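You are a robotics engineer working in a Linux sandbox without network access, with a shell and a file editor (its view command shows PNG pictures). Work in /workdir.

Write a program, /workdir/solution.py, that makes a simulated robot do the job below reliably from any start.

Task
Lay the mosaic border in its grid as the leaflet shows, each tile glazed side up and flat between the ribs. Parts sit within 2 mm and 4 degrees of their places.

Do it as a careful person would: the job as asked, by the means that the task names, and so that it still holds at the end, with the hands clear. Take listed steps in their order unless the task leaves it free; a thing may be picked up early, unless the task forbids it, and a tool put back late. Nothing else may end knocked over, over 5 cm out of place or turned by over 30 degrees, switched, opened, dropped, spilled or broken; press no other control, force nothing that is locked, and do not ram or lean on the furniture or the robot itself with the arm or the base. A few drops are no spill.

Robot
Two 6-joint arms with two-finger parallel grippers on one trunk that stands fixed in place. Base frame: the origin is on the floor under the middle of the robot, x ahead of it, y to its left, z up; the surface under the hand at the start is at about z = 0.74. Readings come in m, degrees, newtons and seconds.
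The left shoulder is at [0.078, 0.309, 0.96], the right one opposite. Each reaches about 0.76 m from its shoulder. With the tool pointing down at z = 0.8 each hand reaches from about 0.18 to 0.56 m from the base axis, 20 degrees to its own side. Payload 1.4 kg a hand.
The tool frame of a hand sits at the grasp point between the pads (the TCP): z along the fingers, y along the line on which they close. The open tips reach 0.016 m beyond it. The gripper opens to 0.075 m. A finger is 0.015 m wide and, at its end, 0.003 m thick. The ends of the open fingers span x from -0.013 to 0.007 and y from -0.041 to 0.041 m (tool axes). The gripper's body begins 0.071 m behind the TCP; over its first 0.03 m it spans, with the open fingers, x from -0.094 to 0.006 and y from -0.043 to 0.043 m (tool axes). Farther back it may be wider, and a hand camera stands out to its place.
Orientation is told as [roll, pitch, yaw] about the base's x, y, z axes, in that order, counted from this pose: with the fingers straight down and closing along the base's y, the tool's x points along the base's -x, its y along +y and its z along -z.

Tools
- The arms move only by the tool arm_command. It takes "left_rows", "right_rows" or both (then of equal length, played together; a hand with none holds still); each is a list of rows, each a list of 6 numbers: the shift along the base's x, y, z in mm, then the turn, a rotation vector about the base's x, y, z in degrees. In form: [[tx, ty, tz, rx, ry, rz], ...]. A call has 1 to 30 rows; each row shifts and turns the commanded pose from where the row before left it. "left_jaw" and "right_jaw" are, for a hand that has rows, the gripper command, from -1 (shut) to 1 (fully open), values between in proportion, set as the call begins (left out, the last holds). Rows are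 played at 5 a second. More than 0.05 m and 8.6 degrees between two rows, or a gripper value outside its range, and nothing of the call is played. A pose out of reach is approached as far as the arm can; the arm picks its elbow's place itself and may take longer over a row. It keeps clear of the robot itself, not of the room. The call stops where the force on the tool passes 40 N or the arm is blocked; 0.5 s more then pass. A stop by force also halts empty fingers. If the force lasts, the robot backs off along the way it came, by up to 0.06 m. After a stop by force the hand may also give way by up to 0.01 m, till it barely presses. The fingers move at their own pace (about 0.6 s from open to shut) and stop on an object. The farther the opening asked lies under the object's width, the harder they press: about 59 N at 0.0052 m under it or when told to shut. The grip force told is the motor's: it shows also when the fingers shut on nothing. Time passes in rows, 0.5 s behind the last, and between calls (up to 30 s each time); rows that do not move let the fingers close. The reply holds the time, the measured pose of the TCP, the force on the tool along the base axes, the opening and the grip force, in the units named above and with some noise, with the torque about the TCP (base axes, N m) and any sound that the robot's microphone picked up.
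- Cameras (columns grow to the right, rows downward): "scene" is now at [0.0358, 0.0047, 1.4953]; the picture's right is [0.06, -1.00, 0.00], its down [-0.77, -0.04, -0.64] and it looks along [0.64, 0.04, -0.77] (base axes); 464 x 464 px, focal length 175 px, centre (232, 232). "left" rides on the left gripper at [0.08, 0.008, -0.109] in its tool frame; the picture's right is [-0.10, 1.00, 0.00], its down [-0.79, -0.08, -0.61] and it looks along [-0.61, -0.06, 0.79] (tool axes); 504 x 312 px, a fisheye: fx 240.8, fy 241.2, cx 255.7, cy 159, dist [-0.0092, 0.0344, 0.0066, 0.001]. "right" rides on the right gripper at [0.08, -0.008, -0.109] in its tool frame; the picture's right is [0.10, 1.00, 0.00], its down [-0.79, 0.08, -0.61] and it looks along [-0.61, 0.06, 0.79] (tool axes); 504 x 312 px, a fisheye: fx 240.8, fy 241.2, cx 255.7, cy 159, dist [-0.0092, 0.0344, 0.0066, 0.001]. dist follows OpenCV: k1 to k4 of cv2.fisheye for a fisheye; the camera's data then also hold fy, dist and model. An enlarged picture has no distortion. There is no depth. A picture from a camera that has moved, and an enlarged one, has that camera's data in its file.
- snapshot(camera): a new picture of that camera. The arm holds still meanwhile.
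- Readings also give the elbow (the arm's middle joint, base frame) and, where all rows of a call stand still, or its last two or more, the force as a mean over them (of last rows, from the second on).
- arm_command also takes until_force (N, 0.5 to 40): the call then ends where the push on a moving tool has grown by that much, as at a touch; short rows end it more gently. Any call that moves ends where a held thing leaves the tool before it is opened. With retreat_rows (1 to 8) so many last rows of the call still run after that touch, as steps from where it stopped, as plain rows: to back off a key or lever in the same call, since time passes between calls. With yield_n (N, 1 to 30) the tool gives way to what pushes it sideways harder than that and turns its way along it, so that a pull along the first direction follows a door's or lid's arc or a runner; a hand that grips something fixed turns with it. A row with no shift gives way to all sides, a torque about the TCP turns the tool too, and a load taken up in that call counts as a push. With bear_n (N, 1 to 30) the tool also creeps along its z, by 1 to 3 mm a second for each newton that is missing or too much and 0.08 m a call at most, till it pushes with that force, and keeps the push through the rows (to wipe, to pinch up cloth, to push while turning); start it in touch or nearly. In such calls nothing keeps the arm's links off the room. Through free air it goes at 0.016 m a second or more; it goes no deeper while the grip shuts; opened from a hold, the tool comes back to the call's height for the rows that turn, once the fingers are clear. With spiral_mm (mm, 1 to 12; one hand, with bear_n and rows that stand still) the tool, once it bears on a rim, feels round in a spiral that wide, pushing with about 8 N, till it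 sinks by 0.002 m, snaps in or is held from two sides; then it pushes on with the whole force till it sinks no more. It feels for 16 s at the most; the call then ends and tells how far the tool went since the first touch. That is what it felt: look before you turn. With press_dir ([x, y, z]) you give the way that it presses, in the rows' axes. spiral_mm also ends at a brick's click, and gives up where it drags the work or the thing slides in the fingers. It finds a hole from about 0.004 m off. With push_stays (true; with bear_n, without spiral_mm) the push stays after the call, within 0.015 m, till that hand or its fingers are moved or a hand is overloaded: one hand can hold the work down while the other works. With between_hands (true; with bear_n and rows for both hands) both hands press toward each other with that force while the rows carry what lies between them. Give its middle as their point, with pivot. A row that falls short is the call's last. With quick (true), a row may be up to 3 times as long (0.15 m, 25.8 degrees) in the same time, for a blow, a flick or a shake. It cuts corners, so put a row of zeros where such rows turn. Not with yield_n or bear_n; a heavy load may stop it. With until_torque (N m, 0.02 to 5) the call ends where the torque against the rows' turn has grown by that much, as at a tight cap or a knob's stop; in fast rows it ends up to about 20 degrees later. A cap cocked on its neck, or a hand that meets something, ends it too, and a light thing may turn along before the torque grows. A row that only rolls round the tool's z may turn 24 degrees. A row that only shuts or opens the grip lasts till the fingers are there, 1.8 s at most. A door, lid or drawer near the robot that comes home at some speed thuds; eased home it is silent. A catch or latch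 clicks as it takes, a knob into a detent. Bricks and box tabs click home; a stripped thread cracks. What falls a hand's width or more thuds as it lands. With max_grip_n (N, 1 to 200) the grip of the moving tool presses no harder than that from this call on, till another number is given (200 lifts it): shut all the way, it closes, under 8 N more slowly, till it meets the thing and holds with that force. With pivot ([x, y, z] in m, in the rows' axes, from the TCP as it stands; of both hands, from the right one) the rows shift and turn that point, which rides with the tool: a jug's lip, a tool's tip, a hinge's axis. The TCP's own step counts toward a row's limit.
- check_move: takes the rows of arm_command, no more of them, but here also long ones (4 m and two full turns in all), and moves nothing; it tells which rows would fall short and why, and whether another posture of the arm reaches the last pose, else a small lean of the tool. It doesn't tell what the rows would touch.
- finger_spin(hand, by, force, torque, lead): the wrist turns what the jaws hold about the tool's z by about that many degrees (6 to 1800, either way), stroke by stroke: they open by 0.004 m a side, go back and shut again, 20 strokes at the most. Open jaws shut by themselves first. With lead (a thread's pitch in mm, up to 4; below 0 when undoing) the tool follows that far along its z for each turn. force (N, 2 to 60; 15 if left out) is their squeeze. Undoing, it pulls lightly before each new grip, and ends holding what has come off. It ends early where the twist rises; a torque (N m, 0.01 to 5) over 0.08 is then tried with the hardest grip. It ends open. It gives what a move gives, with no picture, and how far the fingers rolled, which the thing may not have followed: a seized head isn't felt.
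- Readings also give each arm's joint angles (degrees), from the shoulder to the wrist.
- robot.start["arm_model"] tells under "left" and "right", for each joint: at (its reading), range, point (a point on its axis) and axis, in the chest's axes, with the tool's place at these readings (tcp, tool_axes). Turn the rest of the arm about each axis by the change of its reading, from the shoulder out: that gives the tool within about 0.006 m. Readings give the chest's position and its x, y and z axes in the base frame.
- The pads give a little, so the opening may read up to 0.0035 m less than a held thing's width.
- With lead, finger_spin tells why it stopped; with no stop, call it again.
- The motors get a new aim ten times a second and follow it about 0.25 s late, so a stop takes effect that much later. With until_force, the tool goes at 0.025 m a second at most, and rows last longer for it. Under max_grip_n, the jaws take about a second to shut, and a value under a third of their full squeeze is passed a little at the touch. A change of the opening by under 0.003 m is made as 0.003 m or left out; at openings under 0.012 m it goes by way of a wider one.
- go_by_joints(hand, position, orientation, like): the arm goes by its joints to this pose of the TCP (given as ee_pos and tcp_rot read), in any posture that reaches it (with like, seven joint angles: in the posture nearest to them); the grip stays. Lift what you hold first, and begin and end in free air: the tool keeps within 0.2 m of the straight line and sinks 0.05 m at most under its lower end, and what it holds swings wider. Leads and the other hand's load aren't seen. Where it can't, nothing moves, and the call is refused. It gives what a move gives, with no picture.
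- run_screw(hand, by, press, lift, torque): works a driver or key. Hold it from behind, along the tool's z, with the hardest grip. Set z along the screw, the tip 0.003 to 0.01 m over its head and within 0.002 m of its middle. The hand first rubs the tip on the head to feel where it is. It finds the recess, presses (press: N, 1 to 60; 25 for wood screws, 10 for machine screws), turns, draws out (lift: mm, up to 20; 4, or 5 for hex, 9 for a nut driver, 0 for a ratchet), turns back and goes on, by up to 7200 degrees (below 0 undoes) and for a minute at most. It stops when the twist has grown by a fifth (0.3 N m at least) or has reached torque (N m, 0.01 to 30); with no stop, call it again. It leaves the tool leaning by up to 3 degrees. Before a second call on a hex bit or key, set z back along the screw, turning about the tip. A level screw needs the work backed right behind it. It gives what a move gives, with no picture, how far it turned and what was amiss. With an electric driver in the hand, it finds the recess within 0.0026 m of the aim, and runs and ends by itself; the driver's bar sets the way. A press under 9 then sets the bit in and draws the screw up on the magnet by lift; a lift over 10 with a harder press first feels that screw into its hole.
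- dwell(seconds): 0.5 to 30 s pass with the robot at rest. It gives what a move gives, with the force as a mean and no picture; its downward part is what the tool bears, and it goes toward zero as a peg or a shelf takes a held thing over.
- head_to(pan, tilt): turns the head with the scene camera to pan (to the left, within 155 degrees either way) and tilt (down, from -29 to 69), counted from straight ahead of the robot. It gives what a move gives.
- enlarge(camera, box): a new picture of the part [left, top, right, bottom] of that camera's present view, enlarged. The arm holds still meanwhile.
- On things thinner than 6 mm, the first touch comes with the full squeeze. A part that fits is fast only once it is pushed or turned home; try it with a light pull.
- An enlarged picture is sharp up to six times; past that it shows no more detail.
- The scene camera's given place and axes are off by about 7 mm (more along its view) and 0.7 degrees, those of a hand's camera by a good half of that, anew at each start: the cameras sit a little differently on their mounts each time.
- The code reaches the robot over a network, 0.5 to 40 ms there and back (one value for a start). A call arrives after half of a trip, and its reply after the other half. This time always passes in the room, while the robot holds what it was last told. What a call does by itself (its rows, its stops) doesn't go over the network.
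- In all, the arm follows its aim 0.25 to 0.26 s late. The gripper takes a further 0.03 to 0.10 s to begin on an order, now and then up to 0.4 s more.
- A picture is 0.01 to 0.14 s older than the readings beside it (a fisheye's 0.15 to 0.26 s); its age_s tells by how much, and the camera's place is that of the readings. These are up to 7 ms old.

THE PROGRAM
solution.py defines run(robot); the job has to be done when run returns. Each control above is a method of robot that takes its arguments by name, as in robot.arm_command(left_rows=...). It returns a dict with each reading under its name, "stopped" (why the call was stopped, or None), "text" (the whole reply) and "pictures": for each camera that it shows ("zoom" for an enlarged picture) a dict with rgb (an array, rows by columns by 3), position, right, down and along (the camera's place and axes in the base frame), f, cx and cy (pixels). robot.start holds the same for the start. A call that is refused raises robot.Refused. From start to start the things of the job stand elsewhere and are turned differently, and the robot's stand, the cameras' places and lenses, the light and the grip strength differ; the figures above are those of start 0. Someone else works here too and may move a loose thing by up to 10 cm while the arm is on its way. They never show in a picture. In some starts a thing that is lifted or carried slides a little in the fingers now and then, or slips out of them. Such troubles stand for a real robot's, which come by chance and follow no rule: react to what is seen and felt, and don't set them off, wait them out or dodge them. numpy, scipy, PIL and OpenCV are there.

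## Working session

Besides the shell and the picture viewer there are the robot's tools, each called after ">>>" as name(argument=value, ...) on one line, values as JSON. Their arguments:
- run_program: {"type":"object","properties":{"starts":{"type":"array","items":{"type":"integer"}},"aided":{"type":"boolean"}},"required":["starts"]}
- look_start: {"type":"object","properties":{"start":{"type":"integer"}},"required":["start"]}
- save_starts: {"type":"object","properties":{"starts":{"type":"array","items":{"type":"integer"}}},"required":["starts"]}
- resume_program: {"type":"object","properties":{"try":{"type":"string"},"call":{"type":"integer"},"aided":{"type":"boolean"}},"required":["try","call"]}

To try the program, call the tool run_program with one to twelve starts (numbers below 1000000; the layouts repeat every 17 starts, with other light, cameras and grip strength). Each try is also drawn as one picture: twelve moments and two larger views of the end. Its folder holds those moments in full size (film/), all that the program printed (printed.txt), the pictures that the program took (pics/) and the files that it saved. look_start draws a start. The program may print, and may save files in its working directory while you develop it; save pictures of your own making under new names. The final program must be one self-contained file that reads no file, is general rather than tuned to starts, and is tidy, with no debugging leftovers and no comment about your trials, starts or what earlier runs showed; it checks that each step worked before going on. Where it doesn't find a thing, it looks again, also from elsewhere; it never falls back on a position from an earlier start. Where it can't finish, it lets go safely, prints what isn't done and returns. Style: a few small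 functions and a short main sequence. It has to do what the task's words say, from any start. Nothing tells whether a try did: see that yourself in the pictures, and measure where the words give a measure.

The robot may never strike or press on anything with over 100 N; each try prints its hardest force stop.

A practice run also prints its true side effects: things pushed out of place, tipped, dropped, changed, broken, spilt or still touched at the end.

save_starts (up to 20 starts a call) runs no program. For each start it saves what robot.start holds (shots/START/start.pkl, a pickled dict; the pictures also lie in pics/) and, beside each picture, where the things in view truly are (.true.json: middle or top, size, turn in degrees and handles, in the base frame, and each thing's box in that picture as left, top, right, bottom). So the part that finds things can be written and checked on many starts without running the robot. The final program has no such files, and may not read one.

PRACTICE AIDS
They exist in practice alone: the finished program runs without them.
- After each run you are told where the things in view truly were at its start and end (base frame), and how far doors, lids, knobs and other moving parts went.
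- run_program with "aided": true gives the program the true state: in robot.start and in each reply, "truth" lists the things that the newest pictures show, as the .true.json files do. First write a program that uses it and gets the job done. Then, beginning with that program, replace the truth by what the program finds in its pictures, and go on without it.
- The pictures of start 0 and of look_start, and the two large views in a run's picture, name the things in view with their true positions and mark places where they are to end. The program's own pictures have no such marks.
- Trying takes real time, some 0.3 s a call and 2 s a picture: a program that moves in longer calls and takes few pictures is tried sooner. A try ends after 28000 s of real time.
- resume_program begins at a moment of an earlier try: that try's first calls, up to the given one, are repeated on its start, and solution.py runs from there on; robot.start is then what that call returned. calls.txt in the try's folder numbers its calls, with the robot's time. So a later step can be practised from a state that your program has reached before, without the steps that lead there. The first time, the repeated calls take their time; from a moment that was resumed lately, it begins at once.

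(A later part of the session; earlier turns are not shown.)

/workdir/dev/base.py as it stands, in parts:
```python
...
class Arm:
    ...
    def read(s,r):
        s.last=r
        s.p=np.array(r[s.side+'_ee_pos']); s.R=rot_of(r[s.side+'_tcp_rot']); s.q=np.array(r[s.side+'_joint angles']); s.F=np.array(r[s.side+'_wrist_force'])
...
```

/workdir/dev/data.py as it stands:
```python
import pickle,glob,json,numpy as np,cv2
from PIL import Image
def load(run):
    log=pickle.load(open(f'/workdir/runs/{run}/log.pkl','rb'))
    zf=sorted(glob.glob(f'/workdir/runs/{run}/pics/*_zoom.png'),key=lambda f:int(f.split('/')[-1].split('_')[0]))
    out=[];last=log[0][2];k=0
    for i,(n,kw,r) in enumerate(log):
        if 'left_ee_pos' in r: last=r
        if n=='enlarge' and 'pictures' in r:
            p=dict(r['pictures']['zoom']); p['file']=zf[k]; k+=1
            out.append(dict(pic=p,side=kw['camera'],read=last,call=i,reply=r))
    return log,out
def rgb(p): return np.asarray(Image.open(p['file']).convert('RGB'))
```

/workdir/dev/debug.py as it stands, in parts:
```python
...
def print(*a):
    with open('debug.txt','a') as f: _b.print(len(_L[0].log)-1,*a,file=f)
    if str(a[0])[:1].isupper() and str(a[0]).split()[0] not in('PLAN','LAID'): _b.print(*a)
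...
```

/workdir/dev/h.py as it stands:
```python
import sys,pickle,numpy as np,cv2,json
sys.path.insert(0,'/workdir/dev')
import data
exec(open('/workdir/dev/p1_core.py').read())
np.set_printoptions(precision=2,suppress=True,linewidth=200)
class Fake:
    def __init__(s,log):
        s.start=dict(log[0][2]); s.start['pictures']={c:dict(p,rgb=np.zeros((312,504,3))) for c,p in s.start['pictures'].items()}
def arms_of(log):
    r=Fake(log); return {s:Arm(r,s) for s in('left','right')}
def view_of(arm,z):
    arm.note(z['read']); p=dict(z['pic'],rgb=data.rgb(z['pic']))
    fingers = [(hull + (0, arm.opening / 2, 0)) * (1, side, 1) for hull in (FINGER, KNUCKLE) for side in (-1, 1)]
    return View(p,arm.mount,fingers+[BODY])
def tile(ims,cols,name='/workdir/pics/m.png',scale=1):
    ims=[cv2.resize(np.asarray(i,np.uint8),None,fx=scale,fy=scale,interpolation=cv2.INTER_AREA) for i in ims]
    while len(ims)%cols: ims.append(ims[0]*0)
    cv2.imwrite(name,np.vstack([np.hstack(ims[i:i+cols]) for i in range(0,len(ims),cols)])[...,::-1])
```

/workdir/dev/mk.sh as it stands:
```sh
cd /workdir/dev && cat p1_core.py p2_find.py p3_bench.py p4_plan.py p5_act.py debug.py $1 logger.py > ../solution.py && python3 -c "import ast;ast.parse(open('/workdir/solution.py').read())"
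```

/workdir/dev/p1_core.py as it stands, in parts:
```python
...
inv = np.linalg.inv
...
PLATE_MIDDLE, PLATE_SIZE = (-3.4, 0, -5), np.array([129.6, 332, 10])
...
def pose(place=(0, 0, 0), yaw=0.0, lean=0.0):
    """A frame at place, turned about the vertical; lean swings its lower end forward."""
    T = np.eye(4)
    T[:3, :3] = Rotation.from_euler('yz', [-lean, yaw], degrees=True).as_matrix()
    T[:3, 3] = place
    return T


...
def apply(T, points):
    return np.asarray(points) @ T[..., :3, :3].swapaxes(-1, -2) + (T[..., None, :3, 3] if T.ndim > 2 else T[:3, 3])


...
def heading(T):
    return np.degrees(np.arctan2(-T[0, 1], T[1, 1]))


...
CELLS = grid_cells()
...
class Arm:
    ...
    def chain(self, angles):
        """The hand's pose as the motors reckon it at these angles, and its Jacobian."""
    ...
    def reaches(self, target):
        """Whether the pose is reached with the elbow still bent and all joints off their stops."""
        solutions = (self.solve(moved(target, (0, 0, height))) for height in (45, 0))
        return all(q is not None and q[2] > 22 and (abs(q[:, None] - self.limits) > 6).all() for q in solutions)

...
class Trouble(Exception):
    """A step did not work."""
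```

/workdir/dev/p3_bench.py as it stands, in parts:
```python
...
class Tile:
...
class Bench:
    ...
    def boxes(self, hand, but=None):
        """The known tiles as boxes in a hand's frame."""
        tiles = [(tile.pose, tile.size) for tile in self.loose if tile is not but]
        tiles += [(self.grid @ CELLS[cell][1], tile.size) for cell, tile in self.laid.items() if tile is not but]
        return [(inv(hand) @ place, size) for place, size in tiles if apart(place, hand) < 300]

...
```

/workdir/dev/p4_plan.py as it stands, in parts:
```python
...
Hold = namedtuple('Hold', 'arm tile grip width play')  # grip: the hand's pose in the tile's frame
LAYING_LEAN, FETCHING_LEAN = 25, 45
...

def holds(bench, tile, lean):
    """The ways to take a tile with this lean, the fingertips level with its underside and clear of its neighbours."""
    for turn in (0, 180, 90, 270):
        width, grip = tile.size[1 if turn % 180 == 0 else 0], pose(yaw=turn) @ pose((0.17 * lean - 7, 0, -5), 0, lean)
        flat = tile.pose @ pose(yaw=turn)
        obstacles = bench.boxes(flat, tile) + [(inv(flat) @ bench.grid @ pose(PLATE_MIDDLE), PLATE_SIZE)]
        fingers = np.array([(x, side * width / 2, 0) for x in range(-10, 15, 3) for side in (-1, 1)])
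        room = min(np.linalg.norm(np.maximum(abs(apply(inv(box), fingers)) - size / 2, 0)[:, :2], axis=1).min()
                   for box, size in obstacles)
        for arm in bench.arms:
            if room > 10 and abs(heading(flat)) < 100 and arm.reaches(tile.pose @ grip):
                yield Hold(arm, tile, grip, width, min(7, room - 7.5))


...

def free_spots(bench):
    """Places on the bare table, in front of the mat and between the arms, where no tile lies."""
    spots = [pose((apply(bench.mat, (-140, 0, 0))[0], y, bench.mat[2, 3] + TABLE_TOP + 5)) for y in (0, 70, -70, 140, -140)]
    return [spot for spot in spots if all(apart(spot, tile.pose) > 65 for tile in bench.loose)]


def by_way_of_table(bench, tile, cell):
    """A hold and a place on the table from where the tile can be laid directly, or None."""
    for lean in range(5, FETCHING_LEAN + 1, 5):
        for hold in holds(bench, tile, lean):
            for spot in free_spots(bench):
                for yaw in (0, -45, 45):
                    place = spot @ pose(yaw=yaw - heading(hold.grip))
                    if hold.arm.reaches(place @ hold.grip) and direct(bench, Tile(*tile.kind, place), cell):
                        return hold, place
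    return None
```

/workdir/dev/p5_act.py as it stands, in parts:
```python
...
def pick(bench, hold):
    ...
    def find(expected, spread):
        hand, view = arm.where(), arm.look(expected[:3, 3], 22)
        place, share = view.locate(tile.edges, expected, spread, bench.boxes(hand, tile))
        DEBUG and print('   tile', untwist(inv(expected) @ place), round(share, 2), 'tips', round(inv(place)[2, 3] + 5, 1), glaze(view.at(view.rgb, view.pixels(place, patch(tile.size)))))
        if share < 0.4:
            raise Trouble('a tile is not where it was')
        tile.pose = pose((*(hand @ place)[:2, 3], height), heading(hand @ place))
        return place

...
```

```bash
cd /workdir/dev && cat > t24.py <<'E'
from h import *
log,zs=data.load('016_start2');a=arms_of(log)['left']
print(a.limits.T)
for q2 in (0,5,10,14,18,22,26,30,35,40,45,50):
    q=np.array([0,45,q2,45,90,0.]);T,J=a.chain(q);w=apply(T,apply(inv(a.rest),a.points[3]));print(q2,round(np.linalg.norm((w-a.points[1])[[0,2]]),1),end=' | ')
E
python3 t24.py; echo; grep -E "LAID|PLAN|TROUBLE|table" ../runs/016_start2/debug.txt | cut -c1-170 | head -42; sed -n '/PLAN 0/,/LAID 0/p' ../runs/016_start2/debug.txt
```

```text
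[[-148.  -88.    2.  -88.    2. -118.]
 [ 173.  118.  175.   88.  178.  118.]]
0 514.2 | 5 516.5 | 10 517.8 | 14 518.2 | 18 517.9 | 22 517.0 | 26 515.5 | 30 513.3 | 35 509.7 | 40 505.1 | 45 499.6 | 50 493.2 | 
50 PLAN 0 ('square', 'yellow') direct left [417.76 195.57 748.74  -0.04  -5.    -1.03]
69 LAID 0 [-0.72  0.33  1.91 -0.54  1.62 -0.06] 0.77 ('truth', [0.489, 0.107, 0.764], -90.0, 0)
69 PLAN 1 ('narrow', 'red') direct left [417.18 277.78 749.04  -0.08  -5.    -1.75]
91 LAID 1 [-0.38 -0.71  0.06  0.04 -0.53  0.17] 0.52 ('truth', [0.488, 0.069, 0.764], -91.0, 0)
91 PLAN 2 ('square', 'green') direct left [501.87 279.83 748.49   0.09  -5.     2.03]
117 LAID 2 [-0.73 -0.21  0.69 -0.18  0.06  0.02] 0.82 ('truth', [0.488, 0.031, 0.764], -90.0, 0)
117 PLAN 3 ('narrow', 'brown') direct left [503.65 197.99 748.43   0.35 -10.     4.04]
144 LAID 3 [-0.14 -0.61 -0.05 -0.01 -0.22  0.1 ] 0.73 ('truth', [0.488, -0.008, 0.764], -90.0, 0)
144 PLAN 4 ('square', 'red') direct right [ 590.34 -129.09  748.39    0.68  -19.99    3.83]
170 LAID 4 [-1.31 -0.31  1.28  0.77 -0.18  0.53] 0.77 ('truth', [0.488, -0.045, 0.764], -90.0, 0)
170 PLAN 5 ('narrow', 'yellow') direct right [ 425.16 -333.71  749.13    0.15   -5.      3.44]
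187 LAID 5 [-0.26 -0.3   0.38  0.07 -0.55 -0.02] 0.56 ('truth', [0.488, -0.084, 0.764], -90.0, 0)
187 PLAN 6 ('square', 'black') direct right [ 531.87 -328.49  748.16    3.61   -4.1    82.62]
206 LAID 6 [-1.08 -0.42  2.04  0.11  1.01  0.23] 0.81 ('truth', [0.489, -0.122, 0.764], 90.0, 0)
206 PLAN 7 ('narrow', 'green') by_way_of_table left [589.61 198.46 748.61   0.07 -15.     0.5 ]
222    table -20.9
223 PLAN 7 ('narrow', 'green') direct right [324.24  -1.69 738.12  -0.01  -5.    -0.11]
246 LAID 7 [-0.61 -0.28  1.18  0.53 -0.18  0.08] 0.83 ('truth', [0.489, -0.16, 0.764], -90.0, 0)
246 PLAN 8 ('square', 'green') direct right [ 594.06 -331.48  748.09    0.08  -20.      0.44]
259 TROUBLE 8 a pose is out of the right arm's reach (260, array([434.27,  96.42, 781.9 ,  -0.46, -19.54,   0.85]))
264    table -18.1
265 PLAN 8 ('square', 'green') direct left [319.35  -3.05 740.93   0.    -5.     0.08]
288 LAID 8 [-0.86  0.17  2.25 -0.36  0.37 -0.44] 0.73 ('truth', [0.437, 0.108, 0.764], -90.0, 0)
288 PLAN 9 ('square', 'brown') direct left [590.84  75.27 748.7   -0.48 -20.    -2.75]
306 LAID 9 [-0.1   0.02  0.94  0.47 -0.66  0.09] 0.86 ('truth', [0.438, 0.057, 0.764], -90.0, 0)
306 PLAN 10 ('narrow', 'red') direct right [ 407.86 -238.32  749.05   -1.42   -4.87  -32.45]
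333 LAID 10 [-0.65 -0.2   1.97  0.3  -0.63 -0.34] 0.7 ('truth', [0.438, 0.019, 0.764], 90.0, 0)
333 PLAN 11 ('square', 'yellow') direct right [ 507.9  -251.26  748.3     0.09   -5.      1.96]
355 LAID 11 [ 0.   -0.38  1.26  0.11 -0.65 -0.07] 0.89 ('truth', [0.438, -0.02, 0.764], -90.0, 0)
355 PLAN 12 ('narrow', 'black') by_way_of_table right [583.21 -45.96 748.47   3.   -24.88  13.52]
372    table -17.9
373 PLAN 12 ('narrow', 'black') direct right [323.94  -7.71 741.13   3.94  -3.92  90.17]
399 LAID 12 [-0.37 -1.15  1.29  0.13 -1.24  0.1 ] 0.69 ('truth', [0.438, -0.058, 0.764], -90.0, 0)
399 PLAN 13 ('square', 'red') direct left [589.87 280.35 748.27  -0.49 -20.    -2.76]
423 LAID 13 [-0.88  0.17  1.1  -0.34 -0.63  0.12] 0.81 ('truth', [0.437, -0.096, 0.764], -90.0, 0)
423 PLAN 14 ('square', 'yellow') direct right [ 596.85 -255.98  747.51    4.02   -3.87   92.16]
428 TROUBLE 14 a pose is out of the right arm's reach (429, array([ 588.17, -255.78,  772.31,    4.8 ,   -3.46,   92.37]))
431 PLAN 14 ('square', 'yellow') direct right [ 597.79 -245.54  748.12   -3.84   -3.97  -88.01]
435 TROUBLE 14 a pose is out of the right arm's reach (436, array([ 589.32, -245.25,  772.94,   -3.81,   -3.84,  -87.72]))
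438 PLAN 14 ('square', 'yellow') direct right [ 597.35 -242.61  748.39   -3.83   -3.98  -87.77]
442 TROUBLE 14 a pose is out of the right arm's reach (443, array([ 589.69, -242.25,  773.83,   -3.72,   -3.77,  -87.42]))
445 PLAN 14 ('square', 'yellow') direct right [ 597.56 -243.09  748.47   -3.83   -3.98  -87.82]
50 PLAN 0 ('square', 'yellow') direct left [417.76 195.57 748.74  -0.04  -5.    -1.03]
55    tile [ 1.57 -1.18 -2.02  0.02  0.12 -0.28] 0.73 tips 26.8 yellow
55    steer 20 [ 1.75 -0.79 -3.78  0.2   0.2  -0.14]
57    tile [-0.04 -0.12 -1.62  0.05  0.18 -0.06] 0.54 tips 2.4 yellow
57    steer 0 [-1.   -0.45  0.58  0.13  0.17 -0.21]
58    touch 2.5000000000001137
59    touch 4.708595491035794
60    width 47.3 height -13.8
61    tile [-0.29 -0.18 -0.    0.    0.   -0.43] 0.44 tips 0.0 yellow
64    held [ 0.73 -0.05 -0.71 -0.03  0.41  0.11] 0.64 0.27
64    grid [0.51 1.5  0.44 0.05 0.16 0.13] 0.76
64    steer 10 [-1.39 -0.73 -2.47 -0.11 -0.15 -0.04]
66    held [ 0.76 -0.07 -0.71  0.16  0.43  0.13] 0.66 0.28
66    grid [0.46 1.38 0.58 0.   0.11 0.08] 0.76
66    steer 0 [ 0.42 -0.33  0.01  0.23  0.31  0.13]
69    grid [ 0.35  1.34 -0.33  0.01  0.26  0.09] 0.81
69 LAID 0 [-0.72  0.33  1.91 -0.54  1.62 -0.06] 0.77 ('truth', [0.489, 0.107, 0.764], -90.0, 0)
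```

```bash
cd /workdir/dev && cat > st.py <<'E'
import sys,re,glob,numpy as np,pickle
np.set_printoptions(precision=2,suppress=True,linewidth=200)
def nums(l): return [float(x) for x in re.findall(r'-?\d+\.?\d*(?:e-?\d+)?',l)]
def lines(pat):
    for f in sorted(glob.glob(f'/workdir/runs/{pat}/debug.txt')):
        for l in open(f): yield f.split('/')[-2],l.rstrip()
if __name__=='__main__':
    S={};prev=''
    for run,l in lines(sys.argv[1]):
        w=l.split()[1];n=nums(l)
        if w=='tile': S.setdefault('picked' if prev=='width' else 'tile',[]).append(n[1:8])
        if w in('held','grid'): S.setdefault(w,[]).append(n[1:9])
        if w=='LAID': S.setdefault(w,[]).append(n[2:9])
        if w=='steer' and n[1]==0: S.setdefault('land' if prev=='grid' else 'pickland',[]).append(n[2:8])
        prev=w
    for k,v in S.items():
        print(k,len(v))
        for p,r in zip((0,5,50,95,100),np.percentile(v,(0,5,50,95,100),axis=0)): print('  ',p,r)
E
python3 st.py '016_*'; python3 - <<'E'
import pickle,re,numpy as np
log=pickle.load(open('/workdir/runs/016_start2/log.pkl','rb'));o=[];last=-5
for l in open('/workdir/runs/016_start2/debug.txt'):
    w=l.split()
    if w[1]=='touch':
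        c=int(w[0]);s=[k for k in log[c][1]][0].split('_')[0]
        o.append(('\n' if c>last+1 and len(o)%3==0 else ' || ' if c>last+1 else ' ')+'%.1f(%.0fN)'%(float(w[2]),log[c][2][s+'_wrist_force'][2]-log[c-1-(c-last==1)*0][2].get(s+'_wrist_force',[0,0,0])[2]*0));last=c
print(''.join(o))
E
grep -h "width" ../runs/016_start2/debug.txt | awk '{printf "%s/%s ",$3,$5}'
```

```text
grid 103
   0 [-4.35 -3.98 -1.73 -0.4  -0.13 -0.33  0.57]
   5 [-0.48 -3.5  -1.37 -0.22 -0.08 -0.22  0.62]
   50 [0.93 0.41 0.81 0.02 0.1  0.05 0.77]
   95 [2.18 3.04 2.6  0.26 0.36 0.24 0.88]
   100 [5.26 3.78 2.91 1.2  0.93 0.36 0.92]
tile 59
   0 [-3.4  -4.16 -4.06 -0.22 -0.36 -0.53  0.32]
   5 [-1.05 -3.75 -2.72 -0.2  -0.15 -0.29  0.48]
   50 [-0.01 -0.04 -1.28  0.01  0.07  0.01  0.69]
   95 [1.49 3.1  1.68 0.14 0.19 0.29 0.8 ]
   100 [3.33 4.53 3.18 0.16 0.35 0.78 0.86]
pickland 22
   0 [-1.26 -1.1  -1.68 -0.6  -1.01 -0.32]
   5 [-1.24 -1.05 -0.88 -0.37 -0.37 -0.31]
   50 [ 0.07 -0.13  0.02 -0.01  0.17  0.  ]
   95 [1.19 0.44 1.23 0.18 0.37 0.23]
   100 [2.05 0.76 1.58 0.27 0.38 0.45]
picked 22
   0 [-1.36 -0.85  0.    0.    0.   -0.56  0.44]
   5 [-0.38 -0.26  0.    0.    0.   -0.43  0.51]
   50 [ 0.05 -0.07 -0.    0.    0.   -0.04  0.61]
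   95 [ 0.9   0.26 -0.    0.    0.01  0.25  0.77]
   100 [1.2  0.3  0.   0.   0.01 0.28 0.77]
held 73
   0 [-0.53 -0.38 -0.71 -0.45 -0.51 -0.76  0.57  0.07]
   5 [-0.31 -0.29 -0.53 -0.27 -0.42 -0.33  0.6   0.1 ]
   50 [ 0.19 -0.01 -0.07  0.07  0.24  0.01  0.71  0.23]
   95 [0.62 0.32 0.41 0.5  1.02 0.53 0.84 0.38]
   100 [0.76 0.57 0.99 0.69 1.41 0.66 0.86 0.61]
land 52
   0 [-1.95 -1.37 -2.47 -0.29 -0.66 -0.36]
   5 [-1.43 -0.86 -1.54 -0.24 -0.25 -0.25]
   50 [-0.02  0.11 -0.12 -0.01  0.03  0.03]
   95 [1.13 0.77 1.63 0.3  0.37 0.23]
   100 [1.43 1.46 2.   0.4  0.62 0.32]
LAID 18
   0 [-1.31 -1.15 -0.05 -0.54 -1.24 -0.44  0.52]
   5 [-1.11 -0.78  0.04 -0.46 -0.84 -0.36  0.55]
   50 [-0.49 -0.21  1.14  0.04 -0.2   0.05  0.78]
   95 [0.01 0.34 2.07 0.57 1.1  0.27 0.86]
   100 [0.08 0.42 2.25 0.77 1.62 0.53 0.89]

2.5(8N) 4.7(14N) || 2.6(4N) 4.7(11N) || 1.4(6N) 4.1(10N)
2.9(6N) || 0.0(4N) 2.5(5N) 4.6(11N) || 3.1(8N) || 3.5(8N)
1.4(4N) 3.6(8N) || 1.1(1N) 1.1(-0N) 1.7(0N) 3.2(9N)
2.5(9N) 5.2(12N) || 1.9(3N) 3.9(9N) || 0.1(0N) 0.2(-1N) 2.0(6N) 4.1(13N) || 1.2(7N) 3.6(12N) || 1.9(6N) 4.4(9N)
0.6(5N) 3.2(11N) || 2.0(5N) 4.4(10N) || 2.3(4N) 4.4(10N)
-0.2(0N) 0.2(0N) 1.4(3N) 3.7(12N) || 2.1(5N) 4.4(11N)
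2.8(7N)
47.3/-13.8 21.4/-13.6 47.3/-12.8 21.4/-12.1 46.9/-14.5 21.4/-12.3 47.3/-13.0 21.4/-11.5 21.4/-19.1 46.9/-14.2 47.3/-21.3 46.9/-10.8 21.4/-12.2 47.3/-13.7 46.9/-13.5 21.4/-18.4 46.9/-11.3 
```

```bash
cd /workdir/dev && sed -i 's/q is not None and q\[2\] > 22 and/q is not None and q[2] > 38 and/; s/for height in (45, 0))/for height in (40, 0))/' p1_core.py && python3 - <<'E'
s=open('p4_plan.py').read()
a=s.index('def holds');b=s.index('def free_spots')
s=s[:a]+'''def holds(bench, tile, most_lean):
    """The ways to take a tile with the fingertips level with its underside and clear of its neighbours, easiest first."""
    ways = [(turn, lean) for turn in (0, 90, 180, 270) for lean in range(5, most_lean + 1, 5)]
    for turn, lean in sorted(ways, key=lambda way: way[1] + abs(heading(tile.pose @ pose(yaw=way[0]))) / 4):
        flat, width = tile.pose @ pose(yaw=turn), tile.size[0 if turn % 180 else 1]
        grip = pose(yaw=turn) @ pose((0.17 * lean - 7, 0, -5), 0, lean)
        obstacles = bench.boxes(flat, tile) + [(inv(flat) @ bench.grid @ pose(PLATE_MIDDLE), PLATE_SIZE)]
        fingers = np.array([(x, side * width / 2, 0) for x in range(-10, 15, 3) for side in (-1, 1)])
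        room = min(np.linalg.norm(np.maximum(abs(apply(inv(box), fingers)) - size / 2, 0)[:, :2], axis=1).min()
                   for box, size in obstacles)
        for arm in bench.arms:
            if room > 10 and abs(heading(flat)) < 110 and arm.reaches(tile.pose @ grip):
                yield Hold(arm, tile, grip, width, min(7, room - 7.5))


def direct(bench, tile, cell):
    """A hold and a pose in the cell that one arm reaches with little lean, or None."""
    for hold in holds(bench, tile, LAYING_LEAN):
        seat = CELLS[cell][1] @ pose(yaw=-heading(hold.grip))
        if hold.width == tile.size[1] and hold.arm.reaches(bench.grid @ seat @ hold.grip):
            return hold, seat
    return None


'''+s[b:]
a=s.index('    for lean in range(5, FETCHING_LEAN')
s=s[:a]+'''    for hold in holds(bench, tile, FETCHING_LEAN):
        for spot in free_spots(bench):
            for yaw in (0, -45, 45):
                place = spot @ pose(yaw=yaw - heading(hold.grip))
                if hold.arm.reaches(place @ hold.grip) and direct(bench, Tile(*tile.kind, place), cell):
                    return hold, place
    return None
'''
open('p4_plan.py','w').write(s)
s=open('p5_act.py').read()
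s=s.replace("if share < 0.4:\n            raise Trouble('a tile is not where it was')","if share < 0.33:\n            raise Trouble('a tile is not where it was')")
open('p5_act.py','w').write(s)
E
python3 t23.py; bash mk.sh
```

```text
0 15 -20 l5 l5 l10 l15 r20 r5 r5 *l20 r25y40 l25 r5 r5 *r35 l25 r15 1
1 15 -20 l5p7 l5y-75 l10y-39 l15 r20 r5 r5 *l15 r25 l25 r5 r5 *r35 l25 r15 1
2 15 -20 l5 l5 l10 l15 r20 r5 r5 *l20 r25 l25 r5y-33 r5 *r25 l25 r15 1
3 15 80 l5 l5 l5 l5 l15 r20 r10 l25 *r15 l20 *r5 r20 l25 *r35 r20 1
4 15 124 l5 l5 l5 l5 l20 r25 r20 l20y31 *r15 l20 *r5y-44 *r5 l25 *l35 r25 2
5 15 -20 l5 l5y-60 l10 l15 r20 r5y90 r5 *l20 r25 l25 r5 r5 *r25 l25 r15 1
6 15 30 l5 l5 l5 l10y-79 r25 r10 r5 *l15 *r15 l20 r15y-84 r10 *l30 l15 r20 1
7 15 -15 l5 l5 l10 l15 r25y58 r5 r5 *l20 *r15 l25 r5 r5 *r35 l20 r15 1
8 15 -70 l5 l10y-72 l20 l25 r20 r5 r5 *l20 r20 *l30 r5 r5 r25 *l15 r15 1
9 15 80 l5 l5 l5 l5 l25 r20 r10 l25 *r15 l20 *r5y37 r20 l25 *r35 r25y43 1
10 15 -20 l5 l5 l10 l15y-54 r20 r5 r5 *l25y-47 r25 l25 r5 r5 *r35 l25 r15 1
11 15 130 l5 l5 l5 l5 l20 r25y-58 r20 l15 *r20 l15 l20 *r5 *l25 *l30y-44 r25 2
12 15 -70 l5 l10 l20 l25 r20 r5 r5 *l20 r15 l25 r5 r5 r25 *l15 r15 1
13 15 30 l5 l5 l5 l10 r25 r10 r5p6 *l15 *r15 l20 r15 r10 *l30 l15 r20 1
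14 15 80 l5 l5 l5p7 l5y-54 l20 r20 r10 l25 *r20 l20 *r5 r20 l25 *l35 r20 1
15 15 -70 l5 l10 l20 l25 r20 r5y-73 r5 *l20 r15 *l30 r5 r5 *r25y32 *l15 r15 1
16 15 24 l5 l5 l5 l10y-71 r25 r10 r5 *l15 *r20 l20 r15y32 r10 *l35 l15 r20 1
```

>>> run_program(starts=[6,1,4,11,14,16], aided=true)

```text
start 6: the program crashed; ended at 815 s after 482 calls; force stops 1, the hardest at 40 N; side effects: none; picture: runs/017_start6/film.png
truly, at the start (base frame, m): mosaic grid middle [0.46, 0.03, 0.756], turned -90.0 degrees; square mosaic tile middle [0.505, -0.192, 0.754], turned -89.0 degrees; narrow mosaic tile middle [0.421, 0.334, 0.754], turned -92.0 degrees; square mosaic tile middle [0.589, -0.274, 0.754], turned -91.0 degrees; narrow mosaic tile middle [0.496, 0.235, 0.754], turned -169.0 degrees; square mosaic tile middle [0.587, -0.07, 0.754], turned -87.0 degrees; narrow mosaic tile middle [0.421, -0.274, 0.754], turned -87.0 degrees; square mosaic tile middle [0.505, -0.274, 0.754], turned -91.0 degrees; narrow mosaic tile middle [0.589, 0.252, 0.754], turned -90.0 degrees; square mosaic tile middle [0.493, 0.351, 0.754], turned 109.0 degrees; square mosaic tile middle [0.574, 0.131, 0.754], turned 0.0 degrees; narrow mosaic tile middle [0.41, -0.202, 0.754], turned 6.0 degrees; square mosaic tile middle [0.421, 0.252, 0.754], turned -92.0 degrees; narrow mosaic tile middle [0.587, 0.03, 0.754], turned -87.0 degrees; square mosaic tile middle [0.589, 0.334, 0.754], turned -93.0 degrees; square mosaic tile middle [0.589, -0.192, 0.754], turned -89.0 degrees
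truly, at the end (base frame, m): mosaic grid middle [0.46, 0.03, 0.756], turned -90.0 degrees; square mosaic tile middle [0.438, 0.03, 0.764], turned -90.0 degrees; narrow mosaic tile middle [0.489, 0.119, 0.764], turned -90.0 degrees; square mosaic tile middle [0.437, 0.158, 0.764], turned -90.0 degrees; narrow mosaic tile middle [0.489, 0.042, 0.764], turned -90.0 degrees; square mosaic tile middle [0.489, 0.004, 0.764], turned -90.0 degrees; narrow mosaic tile middle [0.488, -0.033, 0.764], turned -90.0 degrees; square mosaic tile middle [0.489, -0.072, 0.764], turned -90.0 degrees; narrow mosaic tile middle [0.489, -0.11, 0.764], turned -90.0 degrees; square mosaic tile middle [0.489, 0.081, 0.764], turned 89.0 degrees; square mosaic tile middle [0.437, 0.107, 0.764], turned 0.0 degrees; narrow mosaic tile middle [0.44, 0.069, 0.766], turned 90.0 degrees; square mosaic tile middle [0.489, 0.158, 0.764], turned -90.0 degrees; narrow mosaic tile middle [0.438, -0.008, 0.764], turned -90.0 degrees; square mosaic tile middle [0.584, 0.338, 0.754], turned -94.0 degrees; square mosaic tile middle [0.589, -0.192, 0.754], turned -89.0 degrees
LEAFLET True
TILES 15
TROUBLE 12 the left hand felt nothing under it (427, array([302.75,  -0.33, 758.5 ,  -0.12,  -4.82,  -0.42]))
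TROUBLE 13 the grid is not where it was (476, array([566.24, 336.85, 821.48,   0.11,  -7.76,   0.68]))
TROUBLE 13 the left arm stopped: stopped in row 5 (left hand): the force on the tool passed its limit at 40 N (the readings are from after the stop); the commanded pose is now the measured one (483, array([550.39, 346.99, 772.62,  -1.36,  -3.1 ,   0.77]))
TROUBLE 13 a pose is out of the left arm's reach (483, array([550.39, 346.99, 772.62,  -1.36,  -3.1 ,   0.77]))
TROUBLE 13 a pose is out of the left arm's reach (483, array([550.39, 346.99, 772.62,  -1.36,  -3.1 ,   0.77]))
TROUBLE 13 a pose is out of the left arm's reach (483, array([550.39, 346.99, 772.62,  -1.36,  -3.1 ,   0.77]))
TROUBLE 13 a pose is out of the left arm's reach (483, array([550.39, 346.99, 772.62,  -1.36,  -3.1 ,   0.77]))
TROUBLE 13 a pose is out of the left arm's reach (483, array([550.39, 346.99, 772.62,  -1.36,  -3.1 ,   0.77]))
TROUBLE 13 a pose is out of the left arm's reach (483, array([550.39, 346.99, 772.62,  -1.36,  -3.1 ,   0.77]))
TROUBLE 13 a pose is out of the left arm's reach (483, array([550.39, 346.99, 772.62,  -1.36,  -3.1 ,   0.77]))
TROUBLE 13 a pose is out of the left arm's reach (483, array([550.39, 346.99, 772.62,  -1.36,  -3.1 ,   0.77]))
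Not done: gave up
Traceback (most recent call last):
  File "solution.py", line 934, in run
    try: _run(L)
         ~~~~^^^
  File "solution.py", line 896, in run
    bench.park(arm)
    ~~~~~~~~~~^^^^^
  File "solution.py", line 609, in park
    arm.go(raised(arm.where(), self.grid[2, 3] + CLEAR), pose((260, arm.sign * 430, TABLE_HEIGHT + 160)))
    ~~~~~~^^^^^^^^^^^^^^^^^^^^^^^^^^^^^^^^^^^^^^^^^^^^^^^^^^^^^^^^^^^^^^^^^^^^^^^^^^^^^^^^^^^^^^^^^^^^^^^
  File "solution.py", line 424, in go
    self.follow([self.chain(self.aim(target))[0] for target in targets], **options)
                            ~~~~~~~~^^^^^^^^
  File "solution.py", line 420, in aim
    raise Trouble(f'a pose is out of the {self.side} arm\'s reach')
<run_path>.Trouble: a pose is out of the left arm's reach

start 1: the program ran to its end; ended at 820 s after 486 calls; force stops 0; side effects: none; picture: runs/017_start1/film.png
truly, at the start (base frame, m): mosaic grid middle [0.46, -0.02, 0.756], turned -90.0 degrees; square mosaic tile middle [0.505, -0.242, 0.754], turned -89.0 degrees; narrow mosaic tile middle [0.439, 0.266, 0.754], turned -165.0 degrees; square mosaic tile middle [0.589, -0.324, 0.754], turned -91.0 degrees; narrow mosaic tile middle [0.505, 0.202, 0.754], turned -86.0 degrees; square mosaic tile middle [0.587, -0.12, 0.754], turned -87.0 degrees; narrow mosaic tile middle [0.421, -0.324, 0.754], turned -87.0 degrees; square mosaic tile middle [0.505, -0.324, 0.754], turned -91.0 degrees; narrow mosaic tile middle [0.589, 0.202, 0.754], turned -90.0 degrees; square mosaic tile middle [0.507, 0.27, 0.754], turned -39.0 degrees; square mosaic tile middle [0.587, 0.08, 0.754], turned -94.0 degrees; narrow mosaic tile middle [0.421, -0.242, 0.754], turned -90.0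 degrees; square mosaic tile middle [0.435, 0.186, 0.754], turned 173.0 degrees; narrow mosaic tile middle [0.587, -0.02, 0.754], turned -87.0 degrees; square mosaic tile middle [0.589, 0.284, 0.754], turned -93.0 degrees; square mosaic tile middle [0.582, -0.254, 0.754], turned 70.0 degrees
truly, at the end (base frame, m): mosaic grid middle [0.46, -0.019, 0.756], turned -90.0 degrees; square mosaic tile middle [0.438, -0.019, 0.764], turned -90.0 degrees; narrow mosaic tile middle [0.489, 0.07, 0.764], turned -90.0 degrees; square mosaic tile middle [0.438, 0.108, 0.764], turned -90.0 degrees; narrow mosaic tile middle [0.489, -0.007, 0.764], turned -90.0 degrees; square mosaic tile middle [0.489, -0.045, 0.764], turned -90.0 degrees; narrow mosaic tile middle [0.489, -0.083, 0.764], turned -90.0 degrees; square mosaic tile middle [0.489, -0.122, 0.764], turned -90.0 degrees; narrow mosaic tile middle [0.489, -0.159, 0.764], turned -90.0 degrees; square mosaic tile middle [0.489, 0.032, 0.764], turned 0.0 degrees; square mosaic tile middle [0.438, 0.058, 0.764], turned -90.0 degrees; narrow mosaic tile middle [0.438, 0.018, 0.764], turned -90.0 degrees; square mosaic tile middle [0.488, 0.108, 0.764], turned -180.0 degrees; narrow mosaic tile middle [0.438, -0.057, 0.764], turned -90.0 degrees; square mosaic tile middle [0.438, -0.096, 0.764], turned -90.0 degrees; square mosaic tile middle [0.438, -0.147, 0.764], turned 90.0 degrees
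LEAFLET True
TILES 15
TROUBLE 12 a tile is not where it was (392, array([290.09,  -4.12, 785.25,   0.02,  -5.  ,   0.45]))

start 4: the program ran to its end; ended at 870 s after 512 calls; force stops 0; side effects: none; picture: runs/017_start4/film.png
truly, at the start (base frame, m): mosaic grid middle [0.464, 0.124, 0.756], turned -92.0 degrees; square mosaic tile middle [0.501, -0.099, 0.754], turned -91.0 degrees; narrow mosaic tile middle [0.435, 0.429, 0.754], turned -94.0 degrees; square mosaic tile middle [0.582, -0.184, 0.754], turned -92.0 degrees; narrow mosaic tile middle [0.516, 0.345, 0.754], turned -88.0 degrees; square mosaic tile middle [0.587, 0.02, 0.754], turned -89.0 degrees; narrow mosaic tile middle [0.414, -0.178, 0.754], turned -89.0 degrees; square mosaic tile middle [0.498, -0.181, 0.754], turned -93.0 degrees; narrow mosaic tile middle [0.61, 0.351, 0.754], turned 121.0 degrees; square mosaic tile middle [0.519, 0.427, 0.754], turned -91.0 degrees; square mosaic tile middle [0.594, 0.22, 0.754], turned -95.0 degrees; narrow mosaic tile middle [0.43, -0.094, 0.754], turned -44.0 degrees; square mosaic tile middle [0.432, 0.347, 0.754], turned -94.0 degrees; narrow mosaic tile middle [0.591, 0.12, 0.754], turned -89.0 degrees; square mosaic tile middle [0.603, 0.424, 0.754], turned -95.0 degrees; square mosaic tile middle [0.585, -0.102, 0.754], turned -90.0 degrees
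truly, at the end (base frame, m): mosaic grid middle [0.464, 0.124, 0.756], turned -92.0 degrees; square mosaic tile middle [0.442, 0.125, 0.764], turned -92.0 degrees; narrow mosaic tile middle [0.495, 0.213, 0.764], turned -91.0 degrees; square mosaic tile middle [0.446, 0.253, 0.764], turned -92.0 degrees; narrow mosaic tile middle [0.492, 0.136, 0.764], turned -92.0 degrees; square mosaic tile middle [0.439, 0.049, 0.764], turned -92.0 degrees; narrow mosaic tile middle [0.49, 0.06, 0.764], turned -92.0 degrees; square mosaic tile middle [0.489, 0.021, 0.764], turned -92.0 degrees; narrow mosaic tile middle [0.487, -0.017, 0.764], turned 88.0 degrees; square mosaic tile middle [0.494, 0.174, 0.764], turned -92.0 degrees; square mosaic tile middle [0.444, 0.202, 0.764], turned -92.0 degrees; narrow mosaic tile middle [0.443, 0.164, 0.764], turned 88.0 degrees; square mosaic tile middle [0.497, 0.251, 0.764], turned -92.0 degrees; narrow mosaic tile middle [0.44, 0.086, 0.764], turned -92.0 degrees; square mosaic tile middle [0.491, 0.098, 0.764], turned -92.0 degrees; square mosaic tile middle [0.437, -0.002, 0.764], turned -92.0 degrees
LEAFLET True
TILES 15
TROUBLE 13 a tile is not where it was (446, array([573.1 ,  22.47, 767.65,   0.26, -34.75,   0.63]))

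start 11: the program ran to its end; ended at 938 s after 554 calls; force stops 0; side effects: none; picture: runs/017_start11/film.png
truly, at the start (base frame, m): mosaic grid middle [0.46, 0.13, 0.756], turned -90.0 degrees; square mosaic tile middle [0.505, -0.092, 0.754], turned -89.0 degrees; narrow mosaic tile middle [0.421, 0.434, 0.754], turned -92.0 degrees; square mosaic tile middle [0.589, -0.174, 0.754], turned -91.0 degrees; narrow mosaic tile middle [0.497, 0.353, 0.754], turned -87.0 degrees; square mosaic tile middle [0.58, 0.044, 0.754], turned 46.0 degrees; narrow mosaic tile middle [0.41, -0.175, 0.754], turned 32.0 degrees; square mosaic tile middle [0.505, -0.174, 0.754], turned -91.0 degrees; narrow mosaic tile middle [0.589, 0.352, 0.754], turned -90.0 degrees; square mosaic tile middle [0.505, 0.434, 0.754], turned -89.0 degrees; square mosaic tile middle [0.587, 0.23, 0.754], turned -94.0 degrees; narrow mosaic tile middle [0.421, -0.092, 0.754], turned -90.0 degrees; square mosaic tile middle [0.421, 0.352, 0.754], turned -92.0 degrees; narrow mosaic tile middle [0.594, 0.153, 0.754], turned 18.0 degrees; square mosaic tile middle [0.589, 0.434, 0.754], turned -93.0 degrees; square mosaic tile middle [0.589, -0.092, 0.754], turned -89.0 degrees
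truly, at the end (base frame, m): mosaic grid middle [0.46, 0.13, 0.756], turned -90.0 degrees; square mosaic tile middle [0.438, 0.13, 0.764], turned -90.0 degrees; narrow mosaic tile middle [0.489, 0.219, 0.764], turned -90.0 degrees; square mosaic tile middle [0.438, 0.257, 0.764], turned -90.0 degrees; narrow mosaic tile middle [0.488, 0.142, 0.764], turned -90.0 degrees; square mosaic tile middle [0.438, 0.054, 0.764], turned 90.0 degrees; narrow mosaic tile middle [0.489, 0.066, 0.764], turned 90.0 degrees; square mosaic tile middle [0.489, 0.028, 0.764], turned -90.0 degrees; narrow mosaic tile middle [0.488, -0.01, 0.764], turned -90.0 degrees; square mosaic tile middle [0.489, 0.181, 0.764], turned -90.0 degrees; square mosaic tile middle [0.438, 0.207, 0.764], turned -90.0 degrees; narrow mosaic tile middle [0.438, 0.169, 0.764], turned -90.0 degrees; square mosaic tile middle [0.488, 0.257, 0.764], turned -90.0 degrees; narrow mosaic tile middle [0.438, 0.092, 0.764], turned 90.0 degrees; square mosaic tile middle [0.489, 0.104, 0.764], turned -90.0 degrees; square mosaic tile middle [0.438, 0.003, 0.764], turned -90.0 degrees
LEAFLET True
TILES 15
TROUBLE 4 a tile is not where it was (149, array([583.45,  36.38, 774.53,  -9.54, -23.76, -42.53]))
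TROUBLE 4 the tile slid in the fingers (162, array([491.16,  95.24, 783.33,   0.22, -14.61,   0.27]))

start 14: the program ran to its end; ended at 857 s after 512 calls; force stops 0; side effects: none; picture: runs/017_start14/film.png
truly, at the start (base frame, m): mosaic grid middle [0.46, 0.08, 0.756], turned -90.0 degrees; square mosaic tile middle [0.515, -0.151, 0.754], turned 151.0 degrees; narrow mosaic tile middle [0.415, 0.402, 0.754], turned 81.0 degrees; square mosaic tile middle [0.601, -0.206, 0.754], turned 93.0 degrees; narrow mosaic tile middle [0.513, 0.32, 0.754], turned -144.0 degrees; square mosaic tile middle [0.588, -0.004, 0.754], turned -100.0 degrees; narrow mosaic tile middle [0.421, -0.224, 0.754], turned -87.0 degrees; square mosaic tile middle [0.505, -0.224, 0.754], turned -91.0 degrees; narrow mosaic tile middle [0.589, 0.302, 0.754], turned -90.0 degrees; square mosaic tile middle [0.505, 0.384, 0.754], turned -89.0 degrees; square mosaic tile middle [0.587, 0.18, 0.754], turned -94.0 degrees; narrow mosaic tile middle [0.421, -0.142, 0.754], turned -90.0 degrees; square mosaic tile middle [0.421, 0.302, 0.754], turned -92.0 degrees; narrow mosaic tile middle [0.587, 0.08, 0.754], turned -87.0 degrees; square mosaic tile middle [0.6, 0.397, 0.754], turned 62.0 degrees; square mosaic tile middle [0.589, -0.142, 0.754], turned -89.0 degrees
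truly, at the end (base frame, m): mosaic grid middle [0.46, 0.08, 0.756], turned -90.0 degrees; square mosaic tile middle [0.437, 0.08, 0.764], turned 180.0 degrees; narrow mosaic tile middle [0.489, 0.17, 0.764], turned 90.0 degrees; square mosaic tile middle [0.438, 0.207, 0.764], turned 90.0 degrees; narrow mosaic tile middle [0.488, 0.093, 0.764], turned -90.0 degrees; square mosaic tile middle [0.438, 0.004, 0.764], turned -90.0 degrees; narrow mosaic tile middle [0.489, 0.016, 0.764], turned -90.0 degrees; square mosaic tile middle [0.489, -0.021, 0.764], turned -90.0 degrees; narrow mosaic tile middle [0.488, -0.06, 0.764], turned -90.0 degrees; square mosaic tile middle [0.489, 0.131, 0.764], turned -90.0 degrees; square mosaic tile middle [0.438, 0.157, 0.764], turned -90.0 degrees; narrow mosaic tile middle [0.438, 0.118, 0.764], turned -90.0 degrees; square mosaic tile middle [0.489, 0.208, 0.764], turned -90.0 degrees; narrow mosaic tile middle [0.437, 0.042, 0.764], turned -90.0 degrees; square mosaic tile middle [0.489, 0.055, 0.764], turned 90.0 degrees; square mosaic tile middle [0.438, -0.048, 0.764], turned -90.0 degrees
LEAFLET True
TILES 15
TROUBLE 9 a tile is not where it was (319, array([572.29, 185.91, 772.85,  -0.66, -19.84,  -4.02]))

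start 16: the program ran to its end; ended at 3199 s after 1734 calls; force stops 0; side effects: none; picture: runs/017_start16/film.png
truly, at the start (base frame, m): mosaic grid middle [0.462, 0.024, 0.756], turned -88.0 degrees; square mosaic tile middle [0.514, -0.196, 0.754], turned -87.0 degrees; narrow mosaic tile middle [0.413, 0.327, 0.754], turned -90.0 degrees; square mosaic tile middle [0.601, -0.276, 0.754], turned -89.0 degrees; narrow mosaic tile middle [0.495, 0.264, 0.754], turned 19.0 degrees; square mosaic tile middle [0.592, -0.072, 0.754], turned -85.0 degrees; narrow mosaic tile middle [0.433, -0.281, 0.754], turned -85.0 degrees; square mosaic tile middle [0.517, -0.278, 0.754], turned -89.0 degrees; narrow mosaic tile middle [0.579, 0.26, 0.754], turned 8.0 degrees; square mosaic tile middle [0.497, 0.329, 0.754], turned -87.0 degrees; square mosaic tile middle [0.586, 0.128, 0.754], turned -92.0 degrees; narrow mosaic tile middle [0.449, -0.191, 0.754], turned 122.0 degrees; square mosaic tile middle [0.416, 0.245, 0.754], turned -90.0 degrees; narrow mosaic tile middle [0.589, 0.028, 0.754], turned -85.0 degrees; square mosaic tile middle [0.59, 0.348, 0.754], turned -87.0 degrees; square mosaic tile middle [0.598, -0.194, 0.754], turned -87.0 degrees
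truly, at the end (base frame, m): mosaic grid middle [0.462, 0.024, 0.756], turned -88.0 degrees; square mosaic tile middle [0.514, -0.196, 0.754], turned -87.0 degrees; narrow mosaic tile middle [0.487, 0.114, 0.764], turned -88.0 degrees; square mosaic tile middle [0.489, 0.076, 0.764], turned -88.0 degrees; narrow mosaic tile middle [0.495, 0.264, 0.754], turned 18.0 degrees; square mosaic tile middle [0.592, -0.072, 0.754], turned -85.0 degrees; narrow mosaic tile middle [0.433, -0.281, 0.754], turned -85.0 degrees; square mosaic tile middle [0.517, -0.278, 0.754], turned -89.0 degrees; narrow mosaic tile middle [0.579, 0.26, 0.754], turned 8.0 degrees; square mosaic tile middle [0.495, 0.267, 0.764], turned -85.0 degrees; square mosaic tile middle [0.586, 0.128, 0.754], turned -92.0 degrees; narrow mosaic tile middle [0.449, -0.191, 0.754], turned 122.0 degrees; square mosaic tile middle [0.487, 0.153, 0.764], turned -88.0 degrees; narrow mosaic tile middle [0.589, 0.028, 0.754], turned -85.0 degrees; square mosaic tile middle [0.59, 0.348, 0.754], turned -87.0 degrees; square mosaic tile middle [0.598, -0.194, 0.754], turned -87.0 degrees
LEAFLET True
TILES 15
TROUBLE 2 the left arm stopped: stopped in row 7 (left hand): the held thing left the tool; the commanded pose is now the measured one (104, array([479.18, 222.69, 795.59,   0.01,  -4.63,   1.24]))
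TROUBLE 3 a tile is not where it was (134, array([486.63, 280.61, 772.49,  -6.6 ,  -8.61, -72.62]))
TROUBLE 3 a tile was not found (318, array([ 253.51, -392.31,  894.31,    0.06,    0.72,   34.34]))
TROUBLE 3 a tile was not found (495, array([532.89, 501.84, 863.68, -10.79, -33.72, -33.47]))
TROUBLE 3 a tile was not found (672, array([ 250.4 , -393.63,  891.11,    0.49,    0.55,   34.82]))
TROUBLE 3 a tile was not found (849, array([535.82, 499.94, 858.42, -10.79, -33.84, -33.63]))
TROUBLE 3 a tile was not found (1026, array([ 255.37, -396.22,  891.28,    0.37,    0.52,   34.52]))
TROUBLE 3 a tile was not found (1203, array([532.09, 500.03, 861.88, -10.66, -34.19, -33.46]))
TROUBLE 3 a tile was not found (1380, array([ 255.4 , -398.15,  886.36,    0.49,    0.63,   34.53]))
TROUBLE 3 a tile was not found (1557, array([529.33, 501.16, 866.83, -10.36, -34.28, -33.01]))
TROUBLE 3 a tile was not found (1734, array([ 251.72, -393.69,  891.37,    0.56,    1.04,   34.48]))
Not done: gave up
```

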